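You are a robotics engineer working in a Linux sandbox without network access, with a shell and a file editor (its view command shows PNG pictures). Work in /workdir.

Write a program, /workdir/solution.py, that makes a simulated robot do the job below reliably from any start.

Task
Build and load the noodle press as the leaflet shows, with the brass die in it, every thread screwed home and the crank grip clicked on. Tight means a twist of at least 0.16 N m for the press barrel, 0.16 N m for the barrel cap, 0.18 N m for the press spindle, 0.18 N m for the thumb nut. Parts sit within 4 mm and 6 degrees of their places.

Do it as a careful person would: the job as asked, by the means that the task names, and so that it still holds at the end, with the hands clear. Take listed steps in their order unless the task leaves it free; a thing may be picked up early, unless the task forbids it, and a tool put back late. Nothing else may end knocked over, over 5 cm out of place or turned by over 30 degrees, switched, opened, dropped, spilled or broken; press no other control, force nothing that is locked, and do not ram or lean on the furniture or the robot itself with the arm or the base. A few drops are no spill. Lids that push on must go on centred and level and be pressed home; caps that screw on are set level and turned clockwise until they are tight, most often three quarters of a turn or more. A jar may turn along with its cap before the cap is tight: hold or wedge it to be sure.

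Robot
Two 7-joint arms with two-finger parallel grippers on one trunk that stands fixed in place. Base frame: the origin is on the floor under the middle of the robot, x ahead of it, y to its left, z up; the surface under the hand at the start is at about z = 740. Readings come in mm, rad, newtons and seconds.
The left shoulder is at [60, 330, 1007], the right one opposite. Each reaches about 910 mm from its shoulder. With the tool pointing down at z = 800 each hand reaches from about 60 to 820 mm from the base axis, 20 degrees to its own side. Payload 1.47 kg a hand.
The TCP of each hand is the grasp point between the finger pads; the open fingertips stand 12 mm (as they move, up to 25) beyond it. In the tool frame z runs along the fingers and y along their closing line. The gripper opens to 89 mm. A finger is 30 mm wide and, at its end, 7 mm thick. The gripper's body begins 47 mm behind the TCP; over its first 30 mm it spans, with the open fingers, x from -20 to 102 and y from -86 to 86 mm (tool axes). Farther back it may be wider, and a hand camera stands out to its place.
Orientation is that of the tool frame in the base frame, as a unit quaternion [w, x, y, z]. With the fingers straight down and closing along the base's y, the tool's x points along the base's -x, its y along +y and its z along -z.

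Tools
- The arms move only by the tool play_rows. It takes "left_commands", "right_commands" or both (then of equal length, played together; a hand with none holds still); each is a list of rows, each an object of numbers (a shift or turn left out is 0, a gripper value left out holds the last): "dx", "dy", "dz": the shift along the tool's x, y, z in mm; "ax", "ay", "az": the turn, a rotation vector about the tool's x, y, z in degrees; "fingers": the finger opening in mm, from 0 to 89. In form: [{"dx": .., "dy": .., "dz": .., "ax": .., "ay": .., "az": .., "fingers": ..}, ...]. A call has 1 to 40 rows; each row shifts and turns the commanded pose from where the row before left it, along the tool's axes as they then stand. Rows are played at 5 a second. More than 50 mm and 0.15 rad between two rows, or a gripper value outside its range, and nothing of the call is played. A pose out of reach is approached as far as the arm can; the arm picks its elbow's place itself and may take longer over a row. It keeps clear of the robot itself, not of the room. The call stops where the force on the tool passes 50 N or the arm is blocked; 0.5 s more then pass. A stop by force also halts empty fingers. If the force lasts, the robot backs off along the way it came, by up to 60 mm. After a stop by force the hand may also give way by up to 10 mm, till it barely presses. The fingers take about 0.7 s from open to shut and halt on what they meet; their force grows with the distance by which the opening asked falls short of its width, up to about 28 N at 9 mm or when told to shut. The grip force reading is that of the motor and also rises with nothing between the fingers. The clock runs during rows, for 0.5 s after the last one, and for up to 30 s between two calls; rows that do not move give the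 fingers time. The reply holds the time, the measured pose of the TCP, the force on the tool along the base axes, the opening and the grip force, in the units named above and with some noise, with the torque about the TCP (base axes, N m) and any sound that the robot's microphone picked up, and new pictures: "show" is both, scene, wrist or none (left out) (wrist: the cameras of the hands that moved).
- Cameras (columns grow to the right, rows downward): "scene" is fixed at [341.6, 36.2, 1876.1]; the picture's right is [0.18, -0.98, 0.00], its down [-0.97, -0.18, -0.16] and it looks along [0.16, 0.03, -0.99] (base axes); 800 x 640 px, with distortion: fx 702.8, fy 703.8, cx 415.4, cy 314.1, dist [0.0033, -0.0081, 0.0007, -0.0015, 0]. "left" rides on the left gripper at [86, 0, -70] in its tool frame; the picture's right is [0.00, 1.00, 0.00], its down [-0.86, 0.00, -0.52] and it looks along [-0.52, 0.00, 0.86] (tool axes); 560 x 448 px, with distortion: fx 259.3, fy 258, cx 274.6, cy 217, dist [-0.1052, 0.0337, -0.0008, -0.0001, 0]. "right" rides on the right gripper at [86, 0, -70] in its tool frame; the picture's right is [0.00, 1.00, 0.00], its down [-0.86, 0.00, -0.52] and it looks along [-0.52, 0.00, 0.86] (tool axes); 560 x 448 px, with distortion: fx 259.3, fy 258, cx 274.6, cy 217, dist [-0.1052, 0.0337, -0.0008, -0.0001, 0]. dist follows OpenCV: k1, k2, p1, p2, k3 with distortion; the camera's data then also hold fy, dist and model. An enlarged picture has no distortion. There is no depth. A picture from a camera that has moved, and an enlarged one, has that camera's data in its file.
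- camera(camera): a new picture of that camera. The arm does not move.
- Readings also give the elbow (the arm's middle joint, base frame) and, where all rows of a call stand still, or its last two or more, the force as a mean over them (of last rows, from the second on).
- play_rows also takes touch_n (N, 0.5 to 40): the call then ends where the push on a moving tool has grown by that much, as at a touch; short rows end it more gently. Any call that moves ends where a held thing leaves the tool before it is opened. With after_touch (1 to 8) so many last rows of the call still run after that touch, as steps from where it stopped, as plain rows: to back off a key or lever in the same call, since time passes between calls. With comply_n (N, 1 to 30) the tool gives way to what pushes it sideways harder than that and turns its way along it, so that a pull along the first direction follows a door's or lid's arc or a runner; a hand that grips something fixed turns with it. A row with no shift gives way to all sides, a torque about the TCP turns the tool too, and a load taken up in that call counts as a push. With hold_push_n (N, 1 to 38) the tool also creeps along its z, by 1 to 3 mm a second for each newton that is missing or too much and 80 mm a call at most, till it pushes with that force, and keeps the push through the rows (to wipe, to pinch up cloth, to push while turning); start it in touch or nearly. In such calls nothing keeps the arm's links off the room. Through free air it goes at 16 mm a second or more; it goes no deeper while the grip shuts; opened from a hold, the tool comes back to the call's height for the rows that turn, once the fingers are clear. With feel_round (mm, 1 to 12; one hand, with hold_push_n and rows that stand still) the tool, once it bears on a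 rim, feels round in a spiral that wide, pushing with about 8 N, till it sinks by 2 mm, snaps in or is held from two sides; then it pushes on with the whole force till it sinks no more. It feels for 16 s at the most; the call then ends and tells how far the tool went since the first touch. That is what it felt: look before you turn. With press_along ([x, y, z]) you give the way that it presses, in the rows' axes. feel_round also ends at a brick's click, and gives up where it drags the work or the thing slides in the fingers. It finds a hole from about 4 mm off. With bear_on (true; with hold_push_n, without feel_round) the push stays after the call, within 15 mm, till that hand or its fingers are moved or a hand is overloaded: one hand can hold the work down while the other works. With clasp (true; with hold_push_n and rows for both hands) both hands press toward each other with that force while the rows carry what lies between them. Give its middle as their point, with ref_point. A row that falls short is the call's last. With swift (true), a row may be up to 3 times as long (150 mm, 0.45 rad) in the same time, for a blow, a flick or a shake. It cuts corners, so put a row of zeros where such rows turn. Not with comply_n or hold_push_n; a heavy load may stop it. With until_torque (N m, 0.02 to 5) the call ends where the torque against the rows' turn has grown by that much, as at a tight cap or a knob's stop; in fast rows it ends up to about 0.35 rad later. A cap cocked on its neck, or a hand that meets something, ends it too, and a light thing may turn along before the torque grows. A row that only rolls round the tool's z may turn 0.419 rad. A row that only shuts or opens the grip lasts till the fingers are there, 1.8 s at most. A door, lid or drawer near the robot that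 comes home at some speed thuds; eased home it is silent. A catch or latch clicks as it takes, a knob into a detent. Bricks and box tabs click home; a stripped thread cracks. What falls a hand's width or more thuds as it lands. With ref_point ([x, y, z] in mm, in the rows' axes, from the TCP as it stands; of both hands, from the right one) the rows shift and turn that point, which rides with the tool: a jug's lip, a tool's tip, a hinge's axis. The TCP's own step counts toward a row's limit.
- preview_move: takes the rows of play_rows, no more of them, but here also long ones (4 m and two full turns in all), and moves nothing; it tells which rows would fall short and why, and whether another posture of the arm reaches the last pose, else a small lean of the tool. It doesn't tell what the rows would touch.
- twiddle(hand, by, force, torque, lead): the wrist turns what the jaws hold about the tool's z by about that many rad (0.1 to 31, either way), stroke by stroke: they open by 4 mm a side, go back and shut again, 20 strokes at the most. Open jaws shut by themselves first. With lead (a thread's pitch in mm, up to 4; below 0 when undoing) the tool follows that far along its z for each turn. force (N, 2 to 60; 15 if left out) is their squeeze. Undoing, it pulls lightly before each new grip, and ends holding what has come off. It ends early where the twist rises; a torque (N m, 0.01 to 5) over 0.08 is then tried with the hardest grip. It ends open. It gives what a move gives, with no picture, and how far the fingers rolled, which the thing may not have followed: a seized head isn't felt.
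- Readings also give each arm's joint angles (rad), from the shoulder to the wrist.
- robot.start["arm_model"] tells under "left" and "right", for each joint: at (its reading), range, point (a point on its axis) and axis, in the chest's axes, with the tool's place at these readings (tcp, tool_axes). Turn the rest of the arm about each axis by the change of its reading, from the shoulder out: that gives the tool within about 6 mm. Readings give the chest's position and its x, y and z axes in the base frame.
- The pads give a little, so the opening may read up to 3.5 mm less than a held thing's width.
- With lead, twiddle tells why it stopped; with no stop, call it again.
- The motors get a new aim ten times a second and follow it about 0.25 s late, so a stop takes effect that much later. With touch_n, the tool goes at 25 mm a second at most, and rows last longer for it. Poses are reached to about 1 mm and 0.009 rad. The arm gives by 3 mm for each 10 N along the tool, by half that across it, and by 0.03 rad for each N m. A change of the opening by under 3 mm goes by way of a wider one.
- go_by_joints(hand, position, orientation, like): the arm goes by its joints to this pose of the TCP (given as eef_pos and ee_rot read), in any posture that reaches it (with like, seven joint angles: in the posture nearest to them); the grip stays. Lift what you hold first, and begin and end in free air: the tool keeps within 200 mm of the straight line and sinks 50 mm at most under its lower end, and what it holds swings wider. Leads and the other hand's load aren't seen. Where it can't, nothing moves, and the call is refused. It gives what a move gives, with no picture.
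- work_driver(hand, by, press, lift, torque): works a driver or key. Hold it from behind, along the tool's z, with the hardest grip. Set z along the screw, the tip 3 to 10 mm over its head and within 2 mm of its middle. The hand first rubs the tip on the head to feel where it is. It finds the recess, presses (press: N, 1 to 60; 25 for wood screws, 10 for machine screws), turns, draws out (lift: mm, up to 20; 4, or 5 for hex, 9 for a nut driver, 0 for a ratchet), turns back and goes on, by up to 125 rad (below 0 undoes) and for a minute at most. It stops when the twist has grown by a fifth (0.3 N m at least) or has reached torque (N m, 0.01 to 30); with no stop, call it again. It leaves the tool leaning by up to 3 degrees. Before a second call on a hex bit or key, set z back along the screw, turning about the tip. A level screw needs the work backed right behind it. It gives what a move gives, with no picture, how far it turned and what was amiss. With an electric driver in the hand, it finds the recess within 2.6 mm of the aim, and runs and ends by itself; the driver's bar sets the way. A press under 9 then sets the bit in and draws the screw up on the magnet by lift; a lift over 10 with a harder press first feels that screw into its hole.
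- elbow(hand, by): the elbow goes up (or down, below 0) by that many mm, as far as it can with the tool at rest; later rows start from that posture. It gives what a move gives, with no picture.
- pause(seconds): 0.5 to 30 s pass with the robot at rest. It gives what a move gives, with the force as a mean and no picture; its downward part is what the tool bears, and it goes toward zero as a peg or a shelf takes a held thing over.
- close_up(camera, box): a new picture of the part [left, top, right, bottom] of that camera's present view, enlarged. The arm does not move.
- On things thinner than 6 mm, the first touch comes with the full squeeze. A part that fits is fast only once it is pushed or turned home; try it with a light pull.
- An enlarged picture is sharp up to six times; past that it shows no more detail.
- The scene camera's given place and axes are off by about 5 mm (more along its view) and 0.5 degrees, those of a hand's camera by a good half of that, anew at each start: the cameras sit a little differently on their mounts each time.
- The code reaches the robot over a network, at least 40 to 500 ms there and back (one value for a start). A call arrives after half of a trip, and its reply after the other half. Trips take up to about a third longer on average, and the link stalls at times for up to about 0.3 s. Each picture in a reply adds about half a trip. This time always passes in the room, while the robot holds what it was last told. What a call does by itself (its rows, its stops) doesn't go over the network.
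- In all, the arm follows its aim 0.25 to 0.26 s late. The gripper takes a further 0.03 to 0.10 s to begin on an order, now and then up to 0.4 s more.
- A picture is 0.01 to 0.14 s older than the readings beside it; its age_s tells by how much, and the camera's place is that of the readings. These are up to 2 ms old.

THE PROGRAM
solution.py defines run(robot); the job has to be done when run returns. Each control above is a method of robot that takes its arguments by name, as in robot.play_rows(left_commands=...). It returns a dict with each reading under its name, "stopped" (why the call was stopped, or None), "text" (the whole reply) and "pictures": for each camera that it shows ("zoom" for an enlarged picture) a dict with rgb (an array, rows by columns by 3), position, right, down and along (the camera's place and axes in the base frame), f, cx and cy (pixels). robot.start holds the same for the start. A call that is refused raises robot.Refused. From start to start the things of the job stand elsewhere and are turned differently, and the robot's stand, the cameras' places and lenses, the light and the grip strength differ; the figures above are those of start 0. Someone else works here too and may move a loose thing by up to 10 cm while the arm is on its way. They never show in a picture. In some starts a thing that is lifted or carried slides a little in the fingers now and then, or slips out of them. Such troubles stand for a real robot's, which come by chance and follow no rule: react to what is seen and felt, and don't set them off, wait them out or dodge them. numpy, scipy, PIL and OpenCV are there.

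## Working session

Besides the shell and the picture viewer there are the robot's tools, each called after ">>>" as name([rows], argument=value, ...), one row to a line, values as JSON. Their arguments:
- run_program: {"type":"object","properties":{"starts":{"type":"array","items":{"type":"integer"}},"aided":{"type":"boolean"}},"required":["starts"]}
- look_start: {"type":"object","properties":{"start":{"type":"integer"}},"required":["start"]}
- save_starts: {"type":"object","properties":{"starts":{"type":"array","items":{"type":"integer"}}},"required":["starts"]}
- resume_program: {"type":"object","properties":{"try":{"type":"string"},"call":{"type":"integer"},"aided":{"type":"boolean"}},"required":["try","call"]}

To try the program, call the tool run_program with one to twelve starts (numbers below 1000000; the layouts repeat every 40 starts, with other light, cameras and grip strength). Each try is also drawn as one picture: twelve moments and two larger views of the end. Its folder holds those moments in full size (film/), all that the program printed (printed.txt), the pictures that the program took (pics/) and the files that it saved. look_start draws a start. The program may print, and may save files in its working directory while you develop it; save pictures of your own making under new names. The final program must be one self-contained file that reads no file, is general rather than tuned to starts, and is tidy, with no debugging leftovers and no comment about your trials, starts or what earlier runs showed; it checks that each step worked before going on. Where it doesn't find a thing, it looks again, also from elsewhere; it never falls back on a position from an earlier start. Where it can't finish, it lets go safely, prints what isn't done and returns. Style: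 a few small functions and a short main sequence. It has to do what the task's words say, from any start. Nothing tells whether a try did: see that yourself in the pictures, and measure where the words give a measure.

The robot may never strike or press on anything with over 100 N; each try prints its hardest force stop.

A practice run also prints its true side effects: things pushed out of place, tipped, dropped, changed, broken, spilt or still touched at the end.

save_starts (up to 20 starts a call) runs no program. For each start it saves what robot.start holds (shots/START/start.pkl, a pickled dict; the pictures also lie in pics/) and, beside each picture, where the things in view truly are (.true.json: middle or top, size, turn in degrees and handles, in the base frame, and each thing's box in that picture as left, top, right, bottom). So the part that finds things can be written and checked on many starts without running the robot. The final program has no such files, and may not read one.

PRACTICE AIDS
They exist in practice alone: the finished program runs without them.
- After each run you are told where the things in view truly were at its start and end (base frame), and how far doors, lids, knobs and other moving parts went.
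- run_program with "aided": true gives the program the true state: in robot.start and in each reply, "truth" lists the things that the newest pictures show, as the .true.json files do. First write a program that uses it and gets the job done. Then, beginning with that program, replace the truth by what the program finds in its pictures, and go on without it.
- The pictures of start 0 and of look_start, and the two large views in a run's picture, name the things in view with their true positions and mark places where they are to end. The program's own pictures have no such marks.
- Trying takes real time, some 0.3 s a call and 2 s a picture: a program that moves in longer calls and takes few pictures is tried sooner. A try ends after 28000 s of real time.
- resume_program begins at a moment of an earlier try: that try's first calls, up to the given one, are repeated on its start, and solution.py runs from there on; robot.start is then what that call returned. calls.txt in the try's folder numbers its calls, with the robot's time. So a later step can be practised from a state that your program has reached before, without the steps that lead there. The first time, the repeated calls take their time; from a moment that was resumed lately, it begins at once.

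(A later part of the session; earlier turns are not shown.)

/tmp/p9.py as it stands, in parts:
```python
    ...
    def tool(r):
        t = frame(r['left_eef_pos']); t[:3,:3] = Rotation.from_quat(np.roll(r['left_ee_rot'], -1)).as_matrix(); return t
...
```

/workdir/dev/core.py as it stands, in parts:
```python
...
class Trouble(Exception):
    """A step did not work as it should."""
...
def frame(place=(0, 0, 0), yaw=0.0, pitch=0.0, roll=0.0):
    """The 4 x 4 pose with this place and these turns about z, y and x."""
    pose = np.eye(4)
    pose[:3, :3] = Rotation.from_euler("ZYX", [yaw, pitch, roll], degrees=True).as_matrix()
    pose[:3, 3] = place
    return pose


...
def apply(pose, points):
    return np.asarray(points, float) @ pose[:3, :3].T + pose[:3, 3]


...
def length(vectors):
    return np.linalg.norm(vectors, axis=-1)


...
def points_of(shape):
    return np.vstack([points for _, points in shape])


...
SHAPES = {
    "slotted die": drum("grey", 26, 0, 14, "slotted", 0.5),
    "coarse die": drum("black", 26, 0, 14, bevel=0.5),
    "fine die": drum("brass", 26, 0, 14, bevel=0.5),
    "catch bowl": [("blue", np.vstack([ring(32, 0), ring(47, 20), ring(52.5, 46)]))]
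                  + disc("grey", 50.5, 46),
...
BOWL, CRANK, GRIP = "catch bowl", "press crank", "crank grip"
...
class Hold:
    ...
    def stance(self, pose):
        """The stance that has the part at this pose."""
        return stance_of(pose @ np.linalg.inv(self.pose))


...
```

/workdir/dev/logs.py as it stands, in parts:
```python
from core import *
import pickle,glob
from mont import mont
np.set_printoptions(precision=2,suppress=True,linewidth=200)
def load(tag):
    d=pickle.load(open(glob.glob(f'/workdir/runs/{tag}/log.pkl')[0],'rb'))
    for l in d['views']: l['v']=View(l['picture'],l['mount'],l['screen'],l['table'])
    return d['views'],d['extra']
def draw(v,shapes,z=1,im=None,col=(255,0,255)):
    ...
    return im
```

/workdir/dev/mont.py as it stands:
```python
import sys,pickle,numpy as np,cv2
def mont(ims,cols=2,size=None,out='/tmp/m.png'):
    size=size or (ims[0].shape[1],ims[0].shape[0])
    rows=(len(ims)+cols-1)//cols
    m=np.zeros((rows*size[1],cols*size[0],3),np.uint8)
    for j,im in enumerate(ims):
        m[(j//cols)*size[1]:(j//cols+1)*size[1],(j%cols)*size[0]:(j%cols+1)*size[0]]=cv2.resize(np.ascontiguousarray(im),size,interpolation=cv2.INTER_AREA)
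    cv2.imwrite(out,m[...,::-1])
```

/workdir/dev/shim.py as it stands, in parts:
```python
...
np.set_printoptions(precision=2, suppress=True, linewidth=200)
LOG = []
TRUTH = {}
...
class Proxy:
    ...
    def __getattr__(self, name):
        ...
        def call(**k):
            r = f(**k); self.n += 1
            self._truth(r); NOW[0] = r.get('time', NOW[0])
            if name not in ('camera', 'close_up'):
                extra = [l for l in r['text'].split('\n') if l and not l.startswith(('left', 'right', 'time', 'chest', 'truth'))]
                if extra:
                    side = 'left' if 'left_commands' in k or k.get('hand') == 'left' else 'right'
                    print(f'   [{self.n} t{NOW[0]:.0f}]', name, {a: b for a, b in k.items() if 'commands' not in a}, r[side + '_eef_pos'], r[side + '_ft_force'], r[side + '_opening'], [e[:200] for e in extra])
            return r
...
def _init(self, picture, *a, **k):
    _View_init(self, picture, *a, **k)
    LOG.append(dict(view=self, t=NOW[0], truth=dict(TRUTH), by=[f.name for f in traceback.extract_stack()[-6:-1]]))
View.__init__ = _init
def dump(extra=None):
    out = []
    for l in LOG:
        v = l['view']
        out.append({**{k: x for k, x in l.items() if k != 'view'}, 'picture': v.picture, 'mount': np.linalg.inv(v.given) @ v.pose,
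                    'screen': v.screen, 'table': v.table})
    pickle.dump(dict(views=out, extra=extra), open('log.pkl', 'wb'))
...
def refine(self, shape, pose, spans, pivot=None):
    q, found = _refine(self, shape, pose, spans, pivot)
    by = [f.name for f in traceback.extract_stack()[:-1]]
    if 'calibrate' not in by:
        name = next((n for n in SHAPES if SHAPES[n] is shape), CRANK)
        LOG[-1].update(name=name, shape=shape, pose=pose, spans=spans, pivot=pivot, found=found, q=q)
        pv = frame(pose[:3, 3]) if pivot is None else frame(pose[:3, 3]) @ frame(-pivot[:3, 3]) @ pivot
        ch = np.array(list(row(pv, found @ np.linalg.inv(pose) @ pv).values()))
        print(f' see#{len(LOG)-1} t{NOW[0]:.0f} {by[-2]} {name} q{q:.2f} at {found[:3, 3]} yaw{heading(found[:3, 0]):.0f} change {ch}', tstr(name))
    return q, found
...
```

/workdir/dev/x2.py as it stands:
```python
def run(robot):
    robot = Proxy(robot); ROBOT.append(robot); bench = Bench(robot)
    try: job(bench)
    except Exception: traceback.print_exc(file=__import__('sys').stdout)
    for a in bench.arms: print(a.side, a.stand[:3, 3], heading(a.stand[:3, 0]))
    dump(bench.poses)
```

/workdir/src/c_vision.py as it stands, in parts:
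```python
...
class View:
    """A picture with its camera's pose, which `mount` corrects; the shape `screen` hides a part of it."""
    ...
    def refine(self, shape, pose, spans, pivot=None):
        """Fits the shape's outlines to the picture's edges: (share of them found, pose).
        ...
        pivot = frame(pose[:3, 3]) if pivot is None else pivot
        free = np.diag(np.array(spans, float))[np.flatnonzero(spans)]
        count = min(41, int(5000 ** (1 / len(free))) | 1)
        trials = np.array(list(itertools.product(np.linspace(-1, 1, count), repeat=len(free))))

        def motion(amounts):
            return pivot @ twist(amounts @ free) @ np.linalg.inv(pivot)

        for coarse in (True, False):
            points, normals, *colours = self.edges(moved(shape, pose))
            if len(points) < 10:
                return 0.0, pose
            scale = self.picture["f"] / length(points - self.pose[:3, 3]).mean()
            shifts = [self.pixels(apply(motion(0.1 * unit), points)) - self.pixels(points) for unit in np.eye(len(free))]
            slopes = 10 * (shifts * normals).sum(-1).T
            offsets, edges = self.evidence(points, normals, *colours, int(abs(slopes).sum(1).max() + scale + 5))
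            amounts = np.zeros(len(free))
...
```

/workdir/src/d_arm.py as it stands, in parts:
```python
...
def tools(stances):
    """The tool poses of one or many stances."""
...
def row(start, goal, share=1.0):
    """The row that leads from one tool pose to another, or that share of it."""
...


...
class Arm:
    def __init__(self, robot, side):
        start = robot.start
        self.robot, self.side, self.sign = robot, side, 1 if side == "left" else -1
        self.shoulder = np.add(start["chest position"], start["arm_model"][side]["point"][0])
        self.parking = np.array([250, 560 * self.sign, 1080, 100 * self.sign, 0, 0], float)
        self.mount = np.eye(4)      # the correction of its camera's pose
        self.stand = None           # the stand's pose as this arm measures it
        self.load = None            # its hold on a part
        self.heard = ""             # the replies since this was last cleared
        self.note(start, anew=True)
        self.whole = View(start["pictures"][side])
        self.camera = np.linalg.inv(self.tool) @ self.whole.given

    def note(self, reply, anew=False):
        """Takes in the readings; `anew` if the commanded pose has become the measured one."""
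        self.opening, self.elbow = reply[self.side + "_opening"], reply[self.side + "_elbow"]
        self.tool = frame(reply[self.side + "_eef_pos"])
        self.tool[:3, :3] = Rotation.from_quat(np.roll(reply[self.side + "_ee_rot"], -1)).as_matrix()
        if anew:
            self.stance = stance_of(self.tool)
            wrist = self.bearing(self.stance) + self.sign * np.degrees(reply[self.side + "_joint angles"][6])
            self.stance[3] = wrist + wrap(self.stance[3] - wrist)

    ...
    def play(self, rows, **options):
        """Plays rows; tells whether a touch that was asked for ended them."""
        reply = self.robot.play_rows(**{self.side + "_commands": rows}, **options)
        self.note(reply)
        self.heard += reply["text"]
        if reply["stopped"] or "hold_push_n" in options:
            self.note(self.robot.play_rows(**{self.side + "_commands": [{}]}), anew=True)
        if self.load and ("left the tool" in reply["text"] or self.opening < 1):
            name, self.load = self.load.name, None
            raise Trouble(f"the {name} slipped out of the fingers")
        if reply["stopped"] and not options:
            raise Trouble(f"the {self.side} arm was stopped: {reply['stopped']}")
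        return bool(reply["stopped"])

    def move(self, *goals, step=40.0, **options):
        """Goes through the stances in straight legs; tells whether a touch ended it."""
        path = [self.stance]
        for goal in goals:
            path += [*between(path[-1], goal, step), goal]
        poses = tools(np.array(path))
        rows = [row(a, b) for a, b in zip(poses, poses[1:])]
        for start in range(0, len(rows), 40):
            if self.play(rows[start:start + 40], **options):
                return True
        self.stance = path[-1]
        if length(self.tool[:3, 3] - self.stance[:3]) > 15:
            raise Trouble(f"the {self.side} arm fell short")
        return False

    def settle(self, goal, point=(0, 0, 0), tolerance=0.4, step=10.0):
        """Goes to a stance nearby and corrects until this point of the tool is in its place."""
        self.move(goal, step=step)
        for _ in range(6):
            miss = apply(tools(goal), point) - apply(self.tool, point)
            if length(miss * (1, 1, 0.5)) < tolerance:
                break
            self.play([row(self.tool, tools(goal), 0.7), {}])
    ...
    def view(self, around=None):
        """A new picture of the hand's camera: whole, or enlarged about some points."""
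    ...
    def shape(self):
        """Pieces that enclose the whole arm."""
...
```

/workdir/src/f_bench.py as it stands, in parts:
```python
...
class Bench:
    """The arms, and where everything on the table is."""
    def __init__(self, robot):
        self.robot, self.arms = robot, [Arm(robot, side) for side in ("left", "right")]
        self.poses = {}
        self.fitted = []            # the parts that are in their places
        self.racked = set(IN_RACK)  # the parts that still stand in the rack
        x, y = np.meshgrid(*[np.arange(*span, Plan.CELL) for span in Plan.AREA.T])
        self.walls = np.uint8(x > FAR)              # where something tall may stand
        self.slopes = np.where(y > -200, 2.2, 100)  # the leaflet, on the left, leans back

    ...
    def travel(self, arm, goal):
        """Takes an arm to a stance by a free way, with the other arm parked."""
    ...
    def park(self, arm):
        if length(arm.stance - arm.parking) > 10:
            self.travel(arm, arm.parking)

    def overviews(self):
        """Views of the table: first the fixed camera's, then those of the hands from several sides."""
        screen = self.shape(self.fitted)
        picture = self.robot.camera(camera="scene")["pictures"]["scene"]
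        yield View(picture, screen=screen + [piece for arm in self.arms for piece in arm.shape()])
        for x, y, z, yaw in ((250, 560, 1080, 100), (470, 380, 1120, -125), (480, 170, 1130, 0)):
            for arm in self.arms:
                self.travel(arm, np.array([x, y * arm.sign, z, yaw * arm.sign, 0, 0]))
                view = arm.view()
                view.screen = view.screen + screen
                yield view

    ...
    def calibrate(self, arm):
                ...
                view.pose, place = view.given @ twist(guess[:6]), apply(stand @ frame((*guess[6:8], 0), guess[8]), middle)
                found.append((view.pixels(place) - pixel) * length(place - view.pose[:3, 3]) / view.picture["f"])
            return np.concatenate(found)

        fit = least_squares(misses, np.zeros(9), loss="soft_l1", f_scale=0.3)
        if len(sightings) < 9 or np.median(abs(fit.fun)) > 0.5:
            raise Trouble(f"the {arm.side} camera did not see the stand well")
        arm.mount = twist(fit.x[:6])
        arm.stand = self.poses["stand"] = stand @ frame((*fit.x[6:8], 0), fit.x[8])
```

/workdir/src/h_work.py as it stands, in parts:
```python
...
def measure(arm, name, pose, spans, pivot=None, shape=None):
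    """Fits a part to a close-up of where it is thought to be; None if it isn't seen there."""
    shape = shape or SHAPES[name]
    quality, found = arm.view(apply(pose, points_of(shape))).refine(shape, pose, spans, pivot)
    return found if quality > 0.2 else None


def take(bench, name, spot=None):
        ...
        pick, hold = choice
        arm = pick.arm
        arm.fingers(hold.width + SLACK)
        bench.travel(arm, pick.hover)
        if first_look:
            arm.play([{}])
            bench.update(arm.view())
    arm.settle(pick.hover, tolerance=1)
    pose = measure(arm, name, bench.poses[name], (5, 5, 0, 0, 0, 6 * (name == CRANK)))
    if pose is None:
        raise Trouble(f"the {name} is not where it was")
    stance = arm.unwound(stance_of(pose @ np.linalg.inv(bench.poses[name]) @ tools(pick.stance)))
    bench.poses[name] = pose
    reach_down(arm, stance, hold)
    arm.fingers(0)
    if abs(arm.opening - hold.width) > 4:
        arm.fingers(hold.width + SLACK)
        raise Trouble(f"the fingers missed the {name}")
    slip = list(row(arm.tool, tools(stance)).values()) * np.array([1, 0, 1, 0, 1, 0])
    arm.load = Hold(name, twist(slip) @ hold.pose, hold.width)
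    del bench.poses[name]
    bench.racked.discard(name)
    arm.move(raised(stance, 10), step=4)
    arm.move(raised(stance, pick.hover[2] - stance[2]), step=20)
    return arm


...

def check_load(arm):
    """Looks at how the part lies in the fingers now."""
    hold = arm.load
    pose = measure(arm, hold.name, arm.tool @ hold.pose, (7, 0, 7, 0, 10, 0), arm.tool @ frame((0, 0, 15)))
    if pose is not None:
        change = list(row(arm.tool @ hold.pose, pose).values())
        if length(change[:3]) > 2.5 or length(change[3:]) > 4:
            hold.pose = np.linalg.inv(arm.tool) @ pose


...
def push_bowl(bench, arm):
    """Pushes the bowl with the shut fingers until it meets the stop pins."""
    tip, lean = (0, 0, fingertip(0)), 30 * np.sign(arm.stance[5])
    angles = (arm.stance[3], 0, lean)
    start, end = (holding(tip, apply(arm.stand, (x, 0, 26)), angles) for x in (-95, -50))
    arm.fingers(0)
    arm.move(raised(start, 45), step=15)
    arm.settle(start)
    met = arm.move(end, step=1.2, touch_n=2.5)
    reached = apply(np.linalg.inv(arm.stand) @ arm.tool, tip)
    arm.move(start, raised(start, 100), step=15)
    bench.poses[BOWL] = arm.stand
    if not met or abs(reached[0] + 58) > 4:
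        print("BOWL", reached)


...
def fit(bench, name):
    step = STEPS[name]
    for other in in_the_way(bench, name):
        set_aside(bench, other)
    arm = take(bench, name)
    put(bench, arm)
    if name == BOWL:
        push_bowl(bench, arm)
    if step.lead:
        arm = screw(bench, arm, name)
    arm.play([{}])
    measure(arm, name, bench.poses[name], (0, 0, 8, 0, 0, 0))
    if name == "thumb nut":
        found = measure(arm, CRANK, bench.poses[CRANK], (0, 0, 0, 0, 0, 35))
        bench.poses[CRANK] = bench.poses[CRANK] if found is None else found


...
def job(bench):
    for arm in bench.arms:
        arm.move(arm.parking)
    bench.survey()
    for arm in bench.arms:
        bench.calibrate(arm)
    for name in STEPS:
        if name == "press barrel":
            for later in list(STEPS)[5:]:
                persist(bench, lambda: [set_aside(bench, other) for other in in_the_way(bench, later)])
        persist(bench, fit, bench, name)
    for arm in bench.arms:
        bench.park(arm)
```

```bash
cd /workdir/dev; cat > t_take.py <<'E'
from logs import *
import sys
rng=np.random.default_rng(0)
span=float(sys.argv[1]); amp=float(sys.argv[2])
for tag in sys.argv[3:]:
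    V,_=load(tag)
    for i,l in enumerate(V):
        if 'name' in l and 'take' in l['by'] and l['spans'][0]>=5 and l['spans'][2]==0:
            n=l['name']; t=np.array(l['truth'][n]['centre'][:2]); out=[]
            for k in range(5):
                p=l['pose'].copy()
                if n!=CRANK: p[:2,3]=t+rng.uniform(-amp,amp,2)
                else: p[:2,3]=l['found'][:2,3]+rng.uniform(-amp,amp,2)
                q,f=l['v'].refine(SHAPES[n],p,(span,span,0,0,0,6*(n==CRANK)))
                e=f[:2,3]-(t if n!=CRANK else l['found'][:2,3])
                out.append(f'{q:.2f}({e[0]:4.1f},{e[1]:4.1f})')
            print(tag[-2:],i,n[-7:].ljust(7),*out)
E
OMP_NUM_THREADS=1 python t_take.py 10 8 016_start0 016_start3 016_start4
```

```text
t0 14 ted die 0.57( 0.3, 0.1) 0.55( 0.4, 0.1) 0.56( 0.3, 0.1) 0.57( 0.3, 0.1) 0.56( 0.3, 0.1)
t0 18 rse die 0.46( 0.9, 0.3) 0.47( 1.0, 0.3) 0.47( 1.1, 0.3) 0.47( 1.1, 0.3) 0.47( 1.1, 0.3)
t0 21 rse die 0.44( 0.8, 0.5) 0.46( 1.1, 0.4) 0.46( 1.1, 0.4) 0.47( 0.9, 0.4) 0.46( 1.1, 0.4)
t0 24 rse die 0.62( 0.5, 0.1) 0.63( 0.6, 0.1) 0.62( 0.5, 0.1) 0.62( 0.5, 0.1) 0.63( 0.6, 0.1)
t0 28 ch bowl 0.44(-0.1, 0.6) 0.44(-0.1, 0.6) 0.44(-0.1, 0.6) 0.44(-0.1, 0.6) 0.43( 0.1, 0.6)
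t0 32 ine die 0.69( 0.0,-0.6) 0.69(-0.0,-0.6) 0.70(-0.1,-0.6) 0.69(-0.0,-0.6) 0.69(-0.0,-0.6)
t0 35 ine die 0.59(-0.2,-0.3) 0.52( 0.2,-0.0) 0.58(-0.2,-0.3) 0.59(-0.2,-0.3) 0.57(-0.2,-0.3)
t0 39  barrel 0.56( 1.0,-0.0) 0.56( 1.0,-0.0) 0.56( 0.9,-0.0) 0.54( 1.0,-0.0) 0.45( 2.2, 0.0)
t0 43 e dough 0.59( 0.3, 0.1) 0.59( 0.3, 0.1) 0.59( 0.3, 0.1) 0.59( 0.3, 0.1) 0.59( 0.3, 0.2)
t0 47  piston 0.71(-0.6, 0.0) 0.72(-0.6, 0.1) 0.71(-0.7, 0.1) 0.72(-0.6, 0.1) 0.73(-0.6, 0.1)
t0 51 rel cap 0.84(-0.0,-0.0) 0.84(-0.0,-0.0) 0.83(-0.0,-0.0) 0.83(-0.0,-0.0) 0.82(-0.0,-0.0)
t0 55 spindle 0.41(-1.0, 0.3) 0.40(-1.3, 0.4) 0.45(-0.6, 0.1) 0.17(-2.0,-2.8) 0.19(-1.8,-1.3)
t0 59 s crank 0.53( 0.1,-0.0) 0.53( 0.0,-0.1) 0.52(-0.1,-0.2) 0.53(-0.1,-0.1) 0.52(-0.3,-0.3)
t0 63 umb nut 0.46(-0.3, 1.1) 0.46(-0.3, 1.1) 0.46(-0.2, 1.1) 0.45(-0.3, 1.2) 0.45(-0.3, 0.9)
t0 67 umb nut 0.00( 0.8, 1.5) 0.00( 5.6,-5.7) 0.00(-1.5, 6.6) 0.00(-7.3, 5.2) 0.00(-1.4, 5.3)
t0 70 umb nut 0.00(-7.8,-2.2) 0.00(-6.7, 2.4) 0.00(-3.6, 3.2) 0.00( 7.1,-6.0) 0.00( 5.8,-7.0)
t0 73 umb nut 0.00(-1.9,-1.1) 0.00(-0.2, 7.6) 0.00( 4.4,-3.1) 0.00(-3.7, 5.8) 0.00( 6.1, 0.2)
t3 14 ted die 0.52( 0.5,-1.5) 0.53( 0.4,-1.4) 0.53( 0.5,-1.5) 0.53( 0.5,-1.4) 0.53( 0.5,-1.4)
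t3 18 rse die 0.57( 1.0, 1.0) 0.57( 1.0, 0.9) 0.56( 0.9, 1.0) 0.56( 0.9, 1.0) 0.57( 1.0, 0.9)
t3 22 e dough 0.52( 0.0,-0.8) 0.52(-0.0,-0.8) 0.48( 0.0,-0.9) 0.51(-0.0,-0.8) 0.48( 0.0,-0.9)
t3 25 ch bowl 0.44( 1.5,-1.6) 0.45( 1.5,-1.7) 0.44( 1.5,-1.7) 0.44( 1.5,-1.7) 0.44( 1.5,-1.7)
t3 29 ine die 0.51(-0.0, 0.1) 0.51( 0.1, 0.1) 0.51( 0.0, 0.2) 0.51( 0.1, 0.2) 0.52( 0.0, 0.1)
t3 33  barrel 0.56(-0.2, 0.3) 0.56(-0.2, 0.4) 0.56(-0.2, 0.4) 0.57(-0.2, 0.3) 0.56(-0.2, 0.3)
t3 37 e dough 0.33( 1.7, 1.3) 0.33( 1.7, 1.3) 0.32( 1.7, 1.3) 0.32( 1.8, 1.3) 0.32( 1.8, 1.3)
t3 41  piston 0.66(-0.8,-0.3) 0.67(-0.8,-0.3) 0.67(-0.8,-0.3) 0.66(-0.8,-0.3) 0.67(-0.8,-0.3)
t3 45 rel cap 0.68(-0.4, 0.0) 0.68(-0.4, 0.0) 0.68(-0.4, 0.0) 0.68(-0.4, 0.0) 0.67(-0.4, 0.0)
t3 49 spindle 0.47(-1.7, 0.0) 0.45(-1.8, 0.0) 0.48(-1.6, 0.0) 0.44(-1.9,-0.0) 0.34(-2.8,-0.1)
t3 53 s crank 0.57(-0.0,-0.0) 0.58(-0.0, 0.0) 0.57(-0.0,-0.0) 0.58( 0.0, 0.0) 0.57(-0.0, 0.0)
t3 57 umb nut 0.43(-0.0, 1.1) 0.43(-0.0, 1.1) 0.43(-0.0, 1.1) 0.43(-0.0, 1.1) 0.43(-0.0, 1.1)
t3 62 nk grip 0.49(-0.6,-0.3) 0.48(-0.7,-0.3) 0.48(-0.6,-0.3) 0.49(-0.7,-0.3) 0.47(-0.7,-0.3)
t4 14 ted die 0.56( 0.6,-0.8) 0.58( 0.6,-0.8) 0.58( 0.6,-0.8) 0.58( 0.6,-0.8) 0.57( 0.5,-0.8)
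t4 18 rse die 0.47( 0.7, 0.1) 0.47( 0.7, 0.1) 0.47( 0.7, 0.1) 0.46( 0.6, 0.1) 0.45( 0.4,-0.0)
t4 22 ch bowl 0.50( 0.8, 1.7) 0.50( 0.9, 1.7) 0.50( 0.8, 1.7) 0.51( 0.9, 1.7) 0.51( 0.9, 1.7)
t4 26 ine die 0.56( 0.8,-0.2) 0.59( 0.1,-0.3) 0.60( 0.1,-0.4) 0.57( 0.9,-0.2) 0.57( 0.3,-0.3)
t4 30  barrel 0.55( 0.7,-0.9) 0.55( 0.6,-0.9) 0.55( 0.7,-0.9) 0.55( 0.7,-0.9) 0.44( 2.1,-0.5)
t4 34 e dough 0.51(-0.3,-0.7) 0.51(-0.2,-0.7) 0.52(-0.3,-0.7) 0.46(-0.0,-0.8) 0.52(-0.2,-0.7)
t4 38  piston 0.75( 0.4, 0.7) 0.75( 0.4, 0.7) 0.73( 0.3, 0.7) 0.75( 0.4, 0.7) 0.73( 0.4, 0.7)
t4 42 rel cap 0.72( 1.0, 0.0) 0.72( 1.0, 0.0) 0.72( 1.0, 0.0) 0.72( 1.0, 0.0) 0.72( 1.0, 0.0)
t4 46 spindle 0.28(-4.6,-2.1) 0.29(-2.3,-1.7) 0.50(-0.0,-0.2) 0.51( 0.1,-0.1) 0.50( 0.2,-0.1)
t4 50 s crank 0.59( 0.0,-0.1) 0.59( 0.0,-0.1) 0.60( 0.0,-0.1) 0.59( 0.0,-0.1) 0.58(-0.0, 0.0)
t4 54 umb nut 0.49( 0.1, 0.9) 0.51( 0.2, 1.0) 0.49( 0.0, 0.9) 0.51( 0.2, 1.0) 0.54( 0.4, 1.1)
t4 59 nk grip 0.46( 1.2, 0.2) 0.45( 1.1, 0.2) 0.46( 1.2, 0.2) 0.46( 1.1, 0.2) 0.46( 1.1, 0.2)
```

```bash
cd /workdir; python - <<'E'
import re
def sub(f,a,b,n=1):
    s=open(f).read(); assert a in s,(f,a); open(f,'w').write(s.replace(a,b,n))
c='src/c_vision.py'
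sub(c,"for coarse in (True, False):","for coarse in (True, True, False):")
d='src/d_arm.py'
sub(d,"""        self.heard = ""             # the replies since this was last cleared
""","")
sub(d,"""        self.opening, self.elbow = reply[self.side + "_opening"], reply[self.side + "_elbow"]
""","""        self.opening, self.elbow, self.joints = (reply[f"{self.side}_{key}"] for key in ("opening", "elbow", "joint angles"))
""")
sub(d,"""np.degrees(reply[self.side + "_joint angles"][6])""","np.degrees(self.joints[6])")
sub(d,"""        self.heard += reply["text"]
        if reply["stopped"] or "hold_push_n" in options:""","""        short = "out of reach" in reply["text"]
        if reply["stopped"] or short or "hold_push_n" in options:""")
sub(d,"""        if reply["stopped"] and not options:
            raise Trouble(f"the {self.side} arm was stopped: {reply['stopped']}")
""","""        if short or reply["stopped"] and not options:
            raise Trouble(f"the {self.side} arm was stopped: {reply['stopped'] or 'out of reach'}")
""")
sub(d,"""        if length(self.tool[:3, 3] - self.stance[:3]) > 15:
            raise Trouble(f"the {self.side} arm fell short")
        return False
""","""        return False

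    def unfold(self):
        \"\"\"From its parking, takes the posture in which the shoulder can turn across the table.\"\"\"
        if self.joints[1] < 0:
            orientation = np.roll(Rotation.from_matrix(tools(self.parking)[:3, :3]).as_quat(), 1)
            self.note(self.robot.go_by_joints(hand=self.side, position=self.parking[:3].tolist(), orientation=orientation.tolist(),
                                              like=[-2.5, 1.2, 2.4, 2.2, -0.7, 1.9, 1.7]), anew=True)
""")
f='src/f_bench.py'
sub(f,"""            self.travel(arm, arm.parking)
""","""            self.travel(arm, arm.parking)
        arm.unfold()
""")
sub(f,"""        yield View(picture, screen=screen + [piece for arm in self.arms for piece in arm.shape()])
""","""        view = View(picture, screen=screen + [piece for arm in self.arms for piece in arm.shape()])
        view.pose[:3, 3] += self.offset
        yield view
""")
sub(f,"""        self.poses = {}
""","""        self.poses = {}
        self.offset = np.zeros(3)   # the correction of the fixed camera's place
""")
sub(f,"""        arm.stand = self.poses["stand"] = stand @ frame((*fit.x[6:8], 0), fit.x[8])
""","""        arm.stand = stand @ frame((*fit.x[6:8], 0), fit.x[8])
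        shift = (arm.stand - stand)[:3, 3]
        self.offset += shift
        self.poses = {name: frame(shift) @ pose for name, pose in self.poses.items()} | {"stand": arm.stand}
""")
h='src/h_work.py'
sub(h,"return found if quality > 0.2 else None","return found if quality > 0.28 else None")
sub(h,"(5, 5, 0, 0, 0, 6 * (name == CRANK))","(10, 10, 0, 0, 0, 8 * (name == CRANK))")
sub(h,"""    del bench.poses[name]
""","""    check_load(arm)
    del bench.poses[name]
""")
sub(h,"""    pose = measure(arm, hold.name, arm.tool @ hold.pose, (7, 0, 7, 0, 10, 0), arm.tool @ frame((0, 0, 15)))
    if pose is not None:
        change = list(row(arm.tool @ hold.pose, pose).values())
        if length(change[:3]) > 2.5 or length(change[3:]) > 4:
            hold.pose = np.linalg.inv(arm.tool) @ pose
""","""    pose = measure(arm, hold.name, arm.tool @ hold.pose, (7, 0, 7, 0, 10, 0), arm.tool @ frame((0, 0, 15)))
""")
sub(h,"""    measure(arm, name, bench.poses[name], (0, 0, 8, 0, 0, 0))""","""    measure(arm, name, bench.poses[name], (8, 8, 0, 0, 0, 0))""")
sub(h,"""    if not met or abs(reached[0] + 58) > 4:
        print("BOWL", reached)""","""    print("BOWL", met, reached)""")
s=open('dev/shim.py').read()
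s=s.replace("""if l and not l.startswith(('left', 'right', 'time', 'chest', 'truth'))]""","""if l and (not l.startswith(('left', 'right', 'time', 'chest', 'truth', 'stops so far')) or 'reach' in l)]
                for sd in ('left', 'right'):
                    if sd + '_joint angles' in r: JOINTS.append(r[sd + '_joint angles'])""")
s=s.replace("LOG = []","LOG = []; JOINTS = []")
s=s.replace("truth=dict(TRUTH),","truth=dict(TRUTH), arms=[(a.side, a.tool.copy(), a.opening, a.load and (a.load.name, a.load.pose.copy())) for a in ARMS],")
s=s.replace("def dump(","""ARMS = []
_Arm_init = Arm.__init__
def _ainit(self, *a):
    _Arm_init(self, *a); ARMS.append(self)
Arm.__init__ = _ainit
def dump(""")
s=s.replace("""    print(f' see#""","""    print(f' see#""")
s=s.replace("""        print(f' see#{len(LOG)-1}""","""        held = next((a for a in ARMS if a.load and a.load.name == name), None)
        if held and name in TRUTH and name != CRANK:
            P = points_of(SHAPES[name]); mid = apply(held.tool @ held.load.pose, (0, 0, P[:, 2].max() / 2))
            print('  INHAND', name, 'true-nominal', np.array(TRUTH[name]['centre']) - mid, 'tilt', TRUTH[name]['tilt'], 'opening', held.opening)
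        print(f' see#{len(LOG)-1}""")
open('dev/shim.py','w').write(s)
open('dev/x2.py','w').write('''def run(robot):
    robot = Proxy(robot); ROBOT.append(robot); bench = Bench(robot)
    try: job(bench)
    except Exception: traceback.print_exc(file=__import__('sys').stdout)
    print('JOINTS', np.min(JOINTS, 0), np.max(JOINTS, 0))
    dump(bench.poses)
''')
sub(h,"""        arm.move(arm.parking)
""","""        arm.unfold()
        arm.move(arm.parking)
""")
E
bash dev/build.sh dev/shim.py dev/x2.py; cd dev; OMP_NUM_THREADS=1 python t_take.py 10 8 016_start0 016_start3 016_start4 | grep -E "spindle|barrel"
```

```text
t0 39  barrel 0.56( 0.9,-0.0) 0.56( 0.9,-0.0) 0.56( 0.9,-0.0) 0.56( 0.9,-0.0) 0.56( 0.9,-0.0)
t0 55 spindle 0.44(-0.7, 0.1) 0.44(-0.7, 0.1) 0.45(-0.6, 0.1) 0.44(-0.7, 0.1) 0.44(-0.7, 0.1)
t3 33  barrel 0.56(-0.2, 0.3) 0.56(-0.2, 0.3) 0.56(-0.2, 0.3) 0.56(-0.2, 0.3) 0.56(-0.2, 0.3)
t3 49 spindle 0.47(-1.6, 0.0) 0.47(-1.6, 0.0) 0.48(-1.6, 0.0) 0.47(-1.6, 0.0) 0.48(-1.6, 0.0)
t4 30  barrel 0.55( 0.6,-0.9) 0.56( 0.6,-0.9) 0.55( 0.6,-0.9) 0.55( 0.6,-0.9) 0.55( 0.6,-0.9)
t4 46 spindle 0.44( 0.2,-0.4) 0.50( 0.1,-0.1) 0.51( 0.1,-0.1) 0.51( 0.2,-0.1) 0.51( 0.2,-0.1)
```

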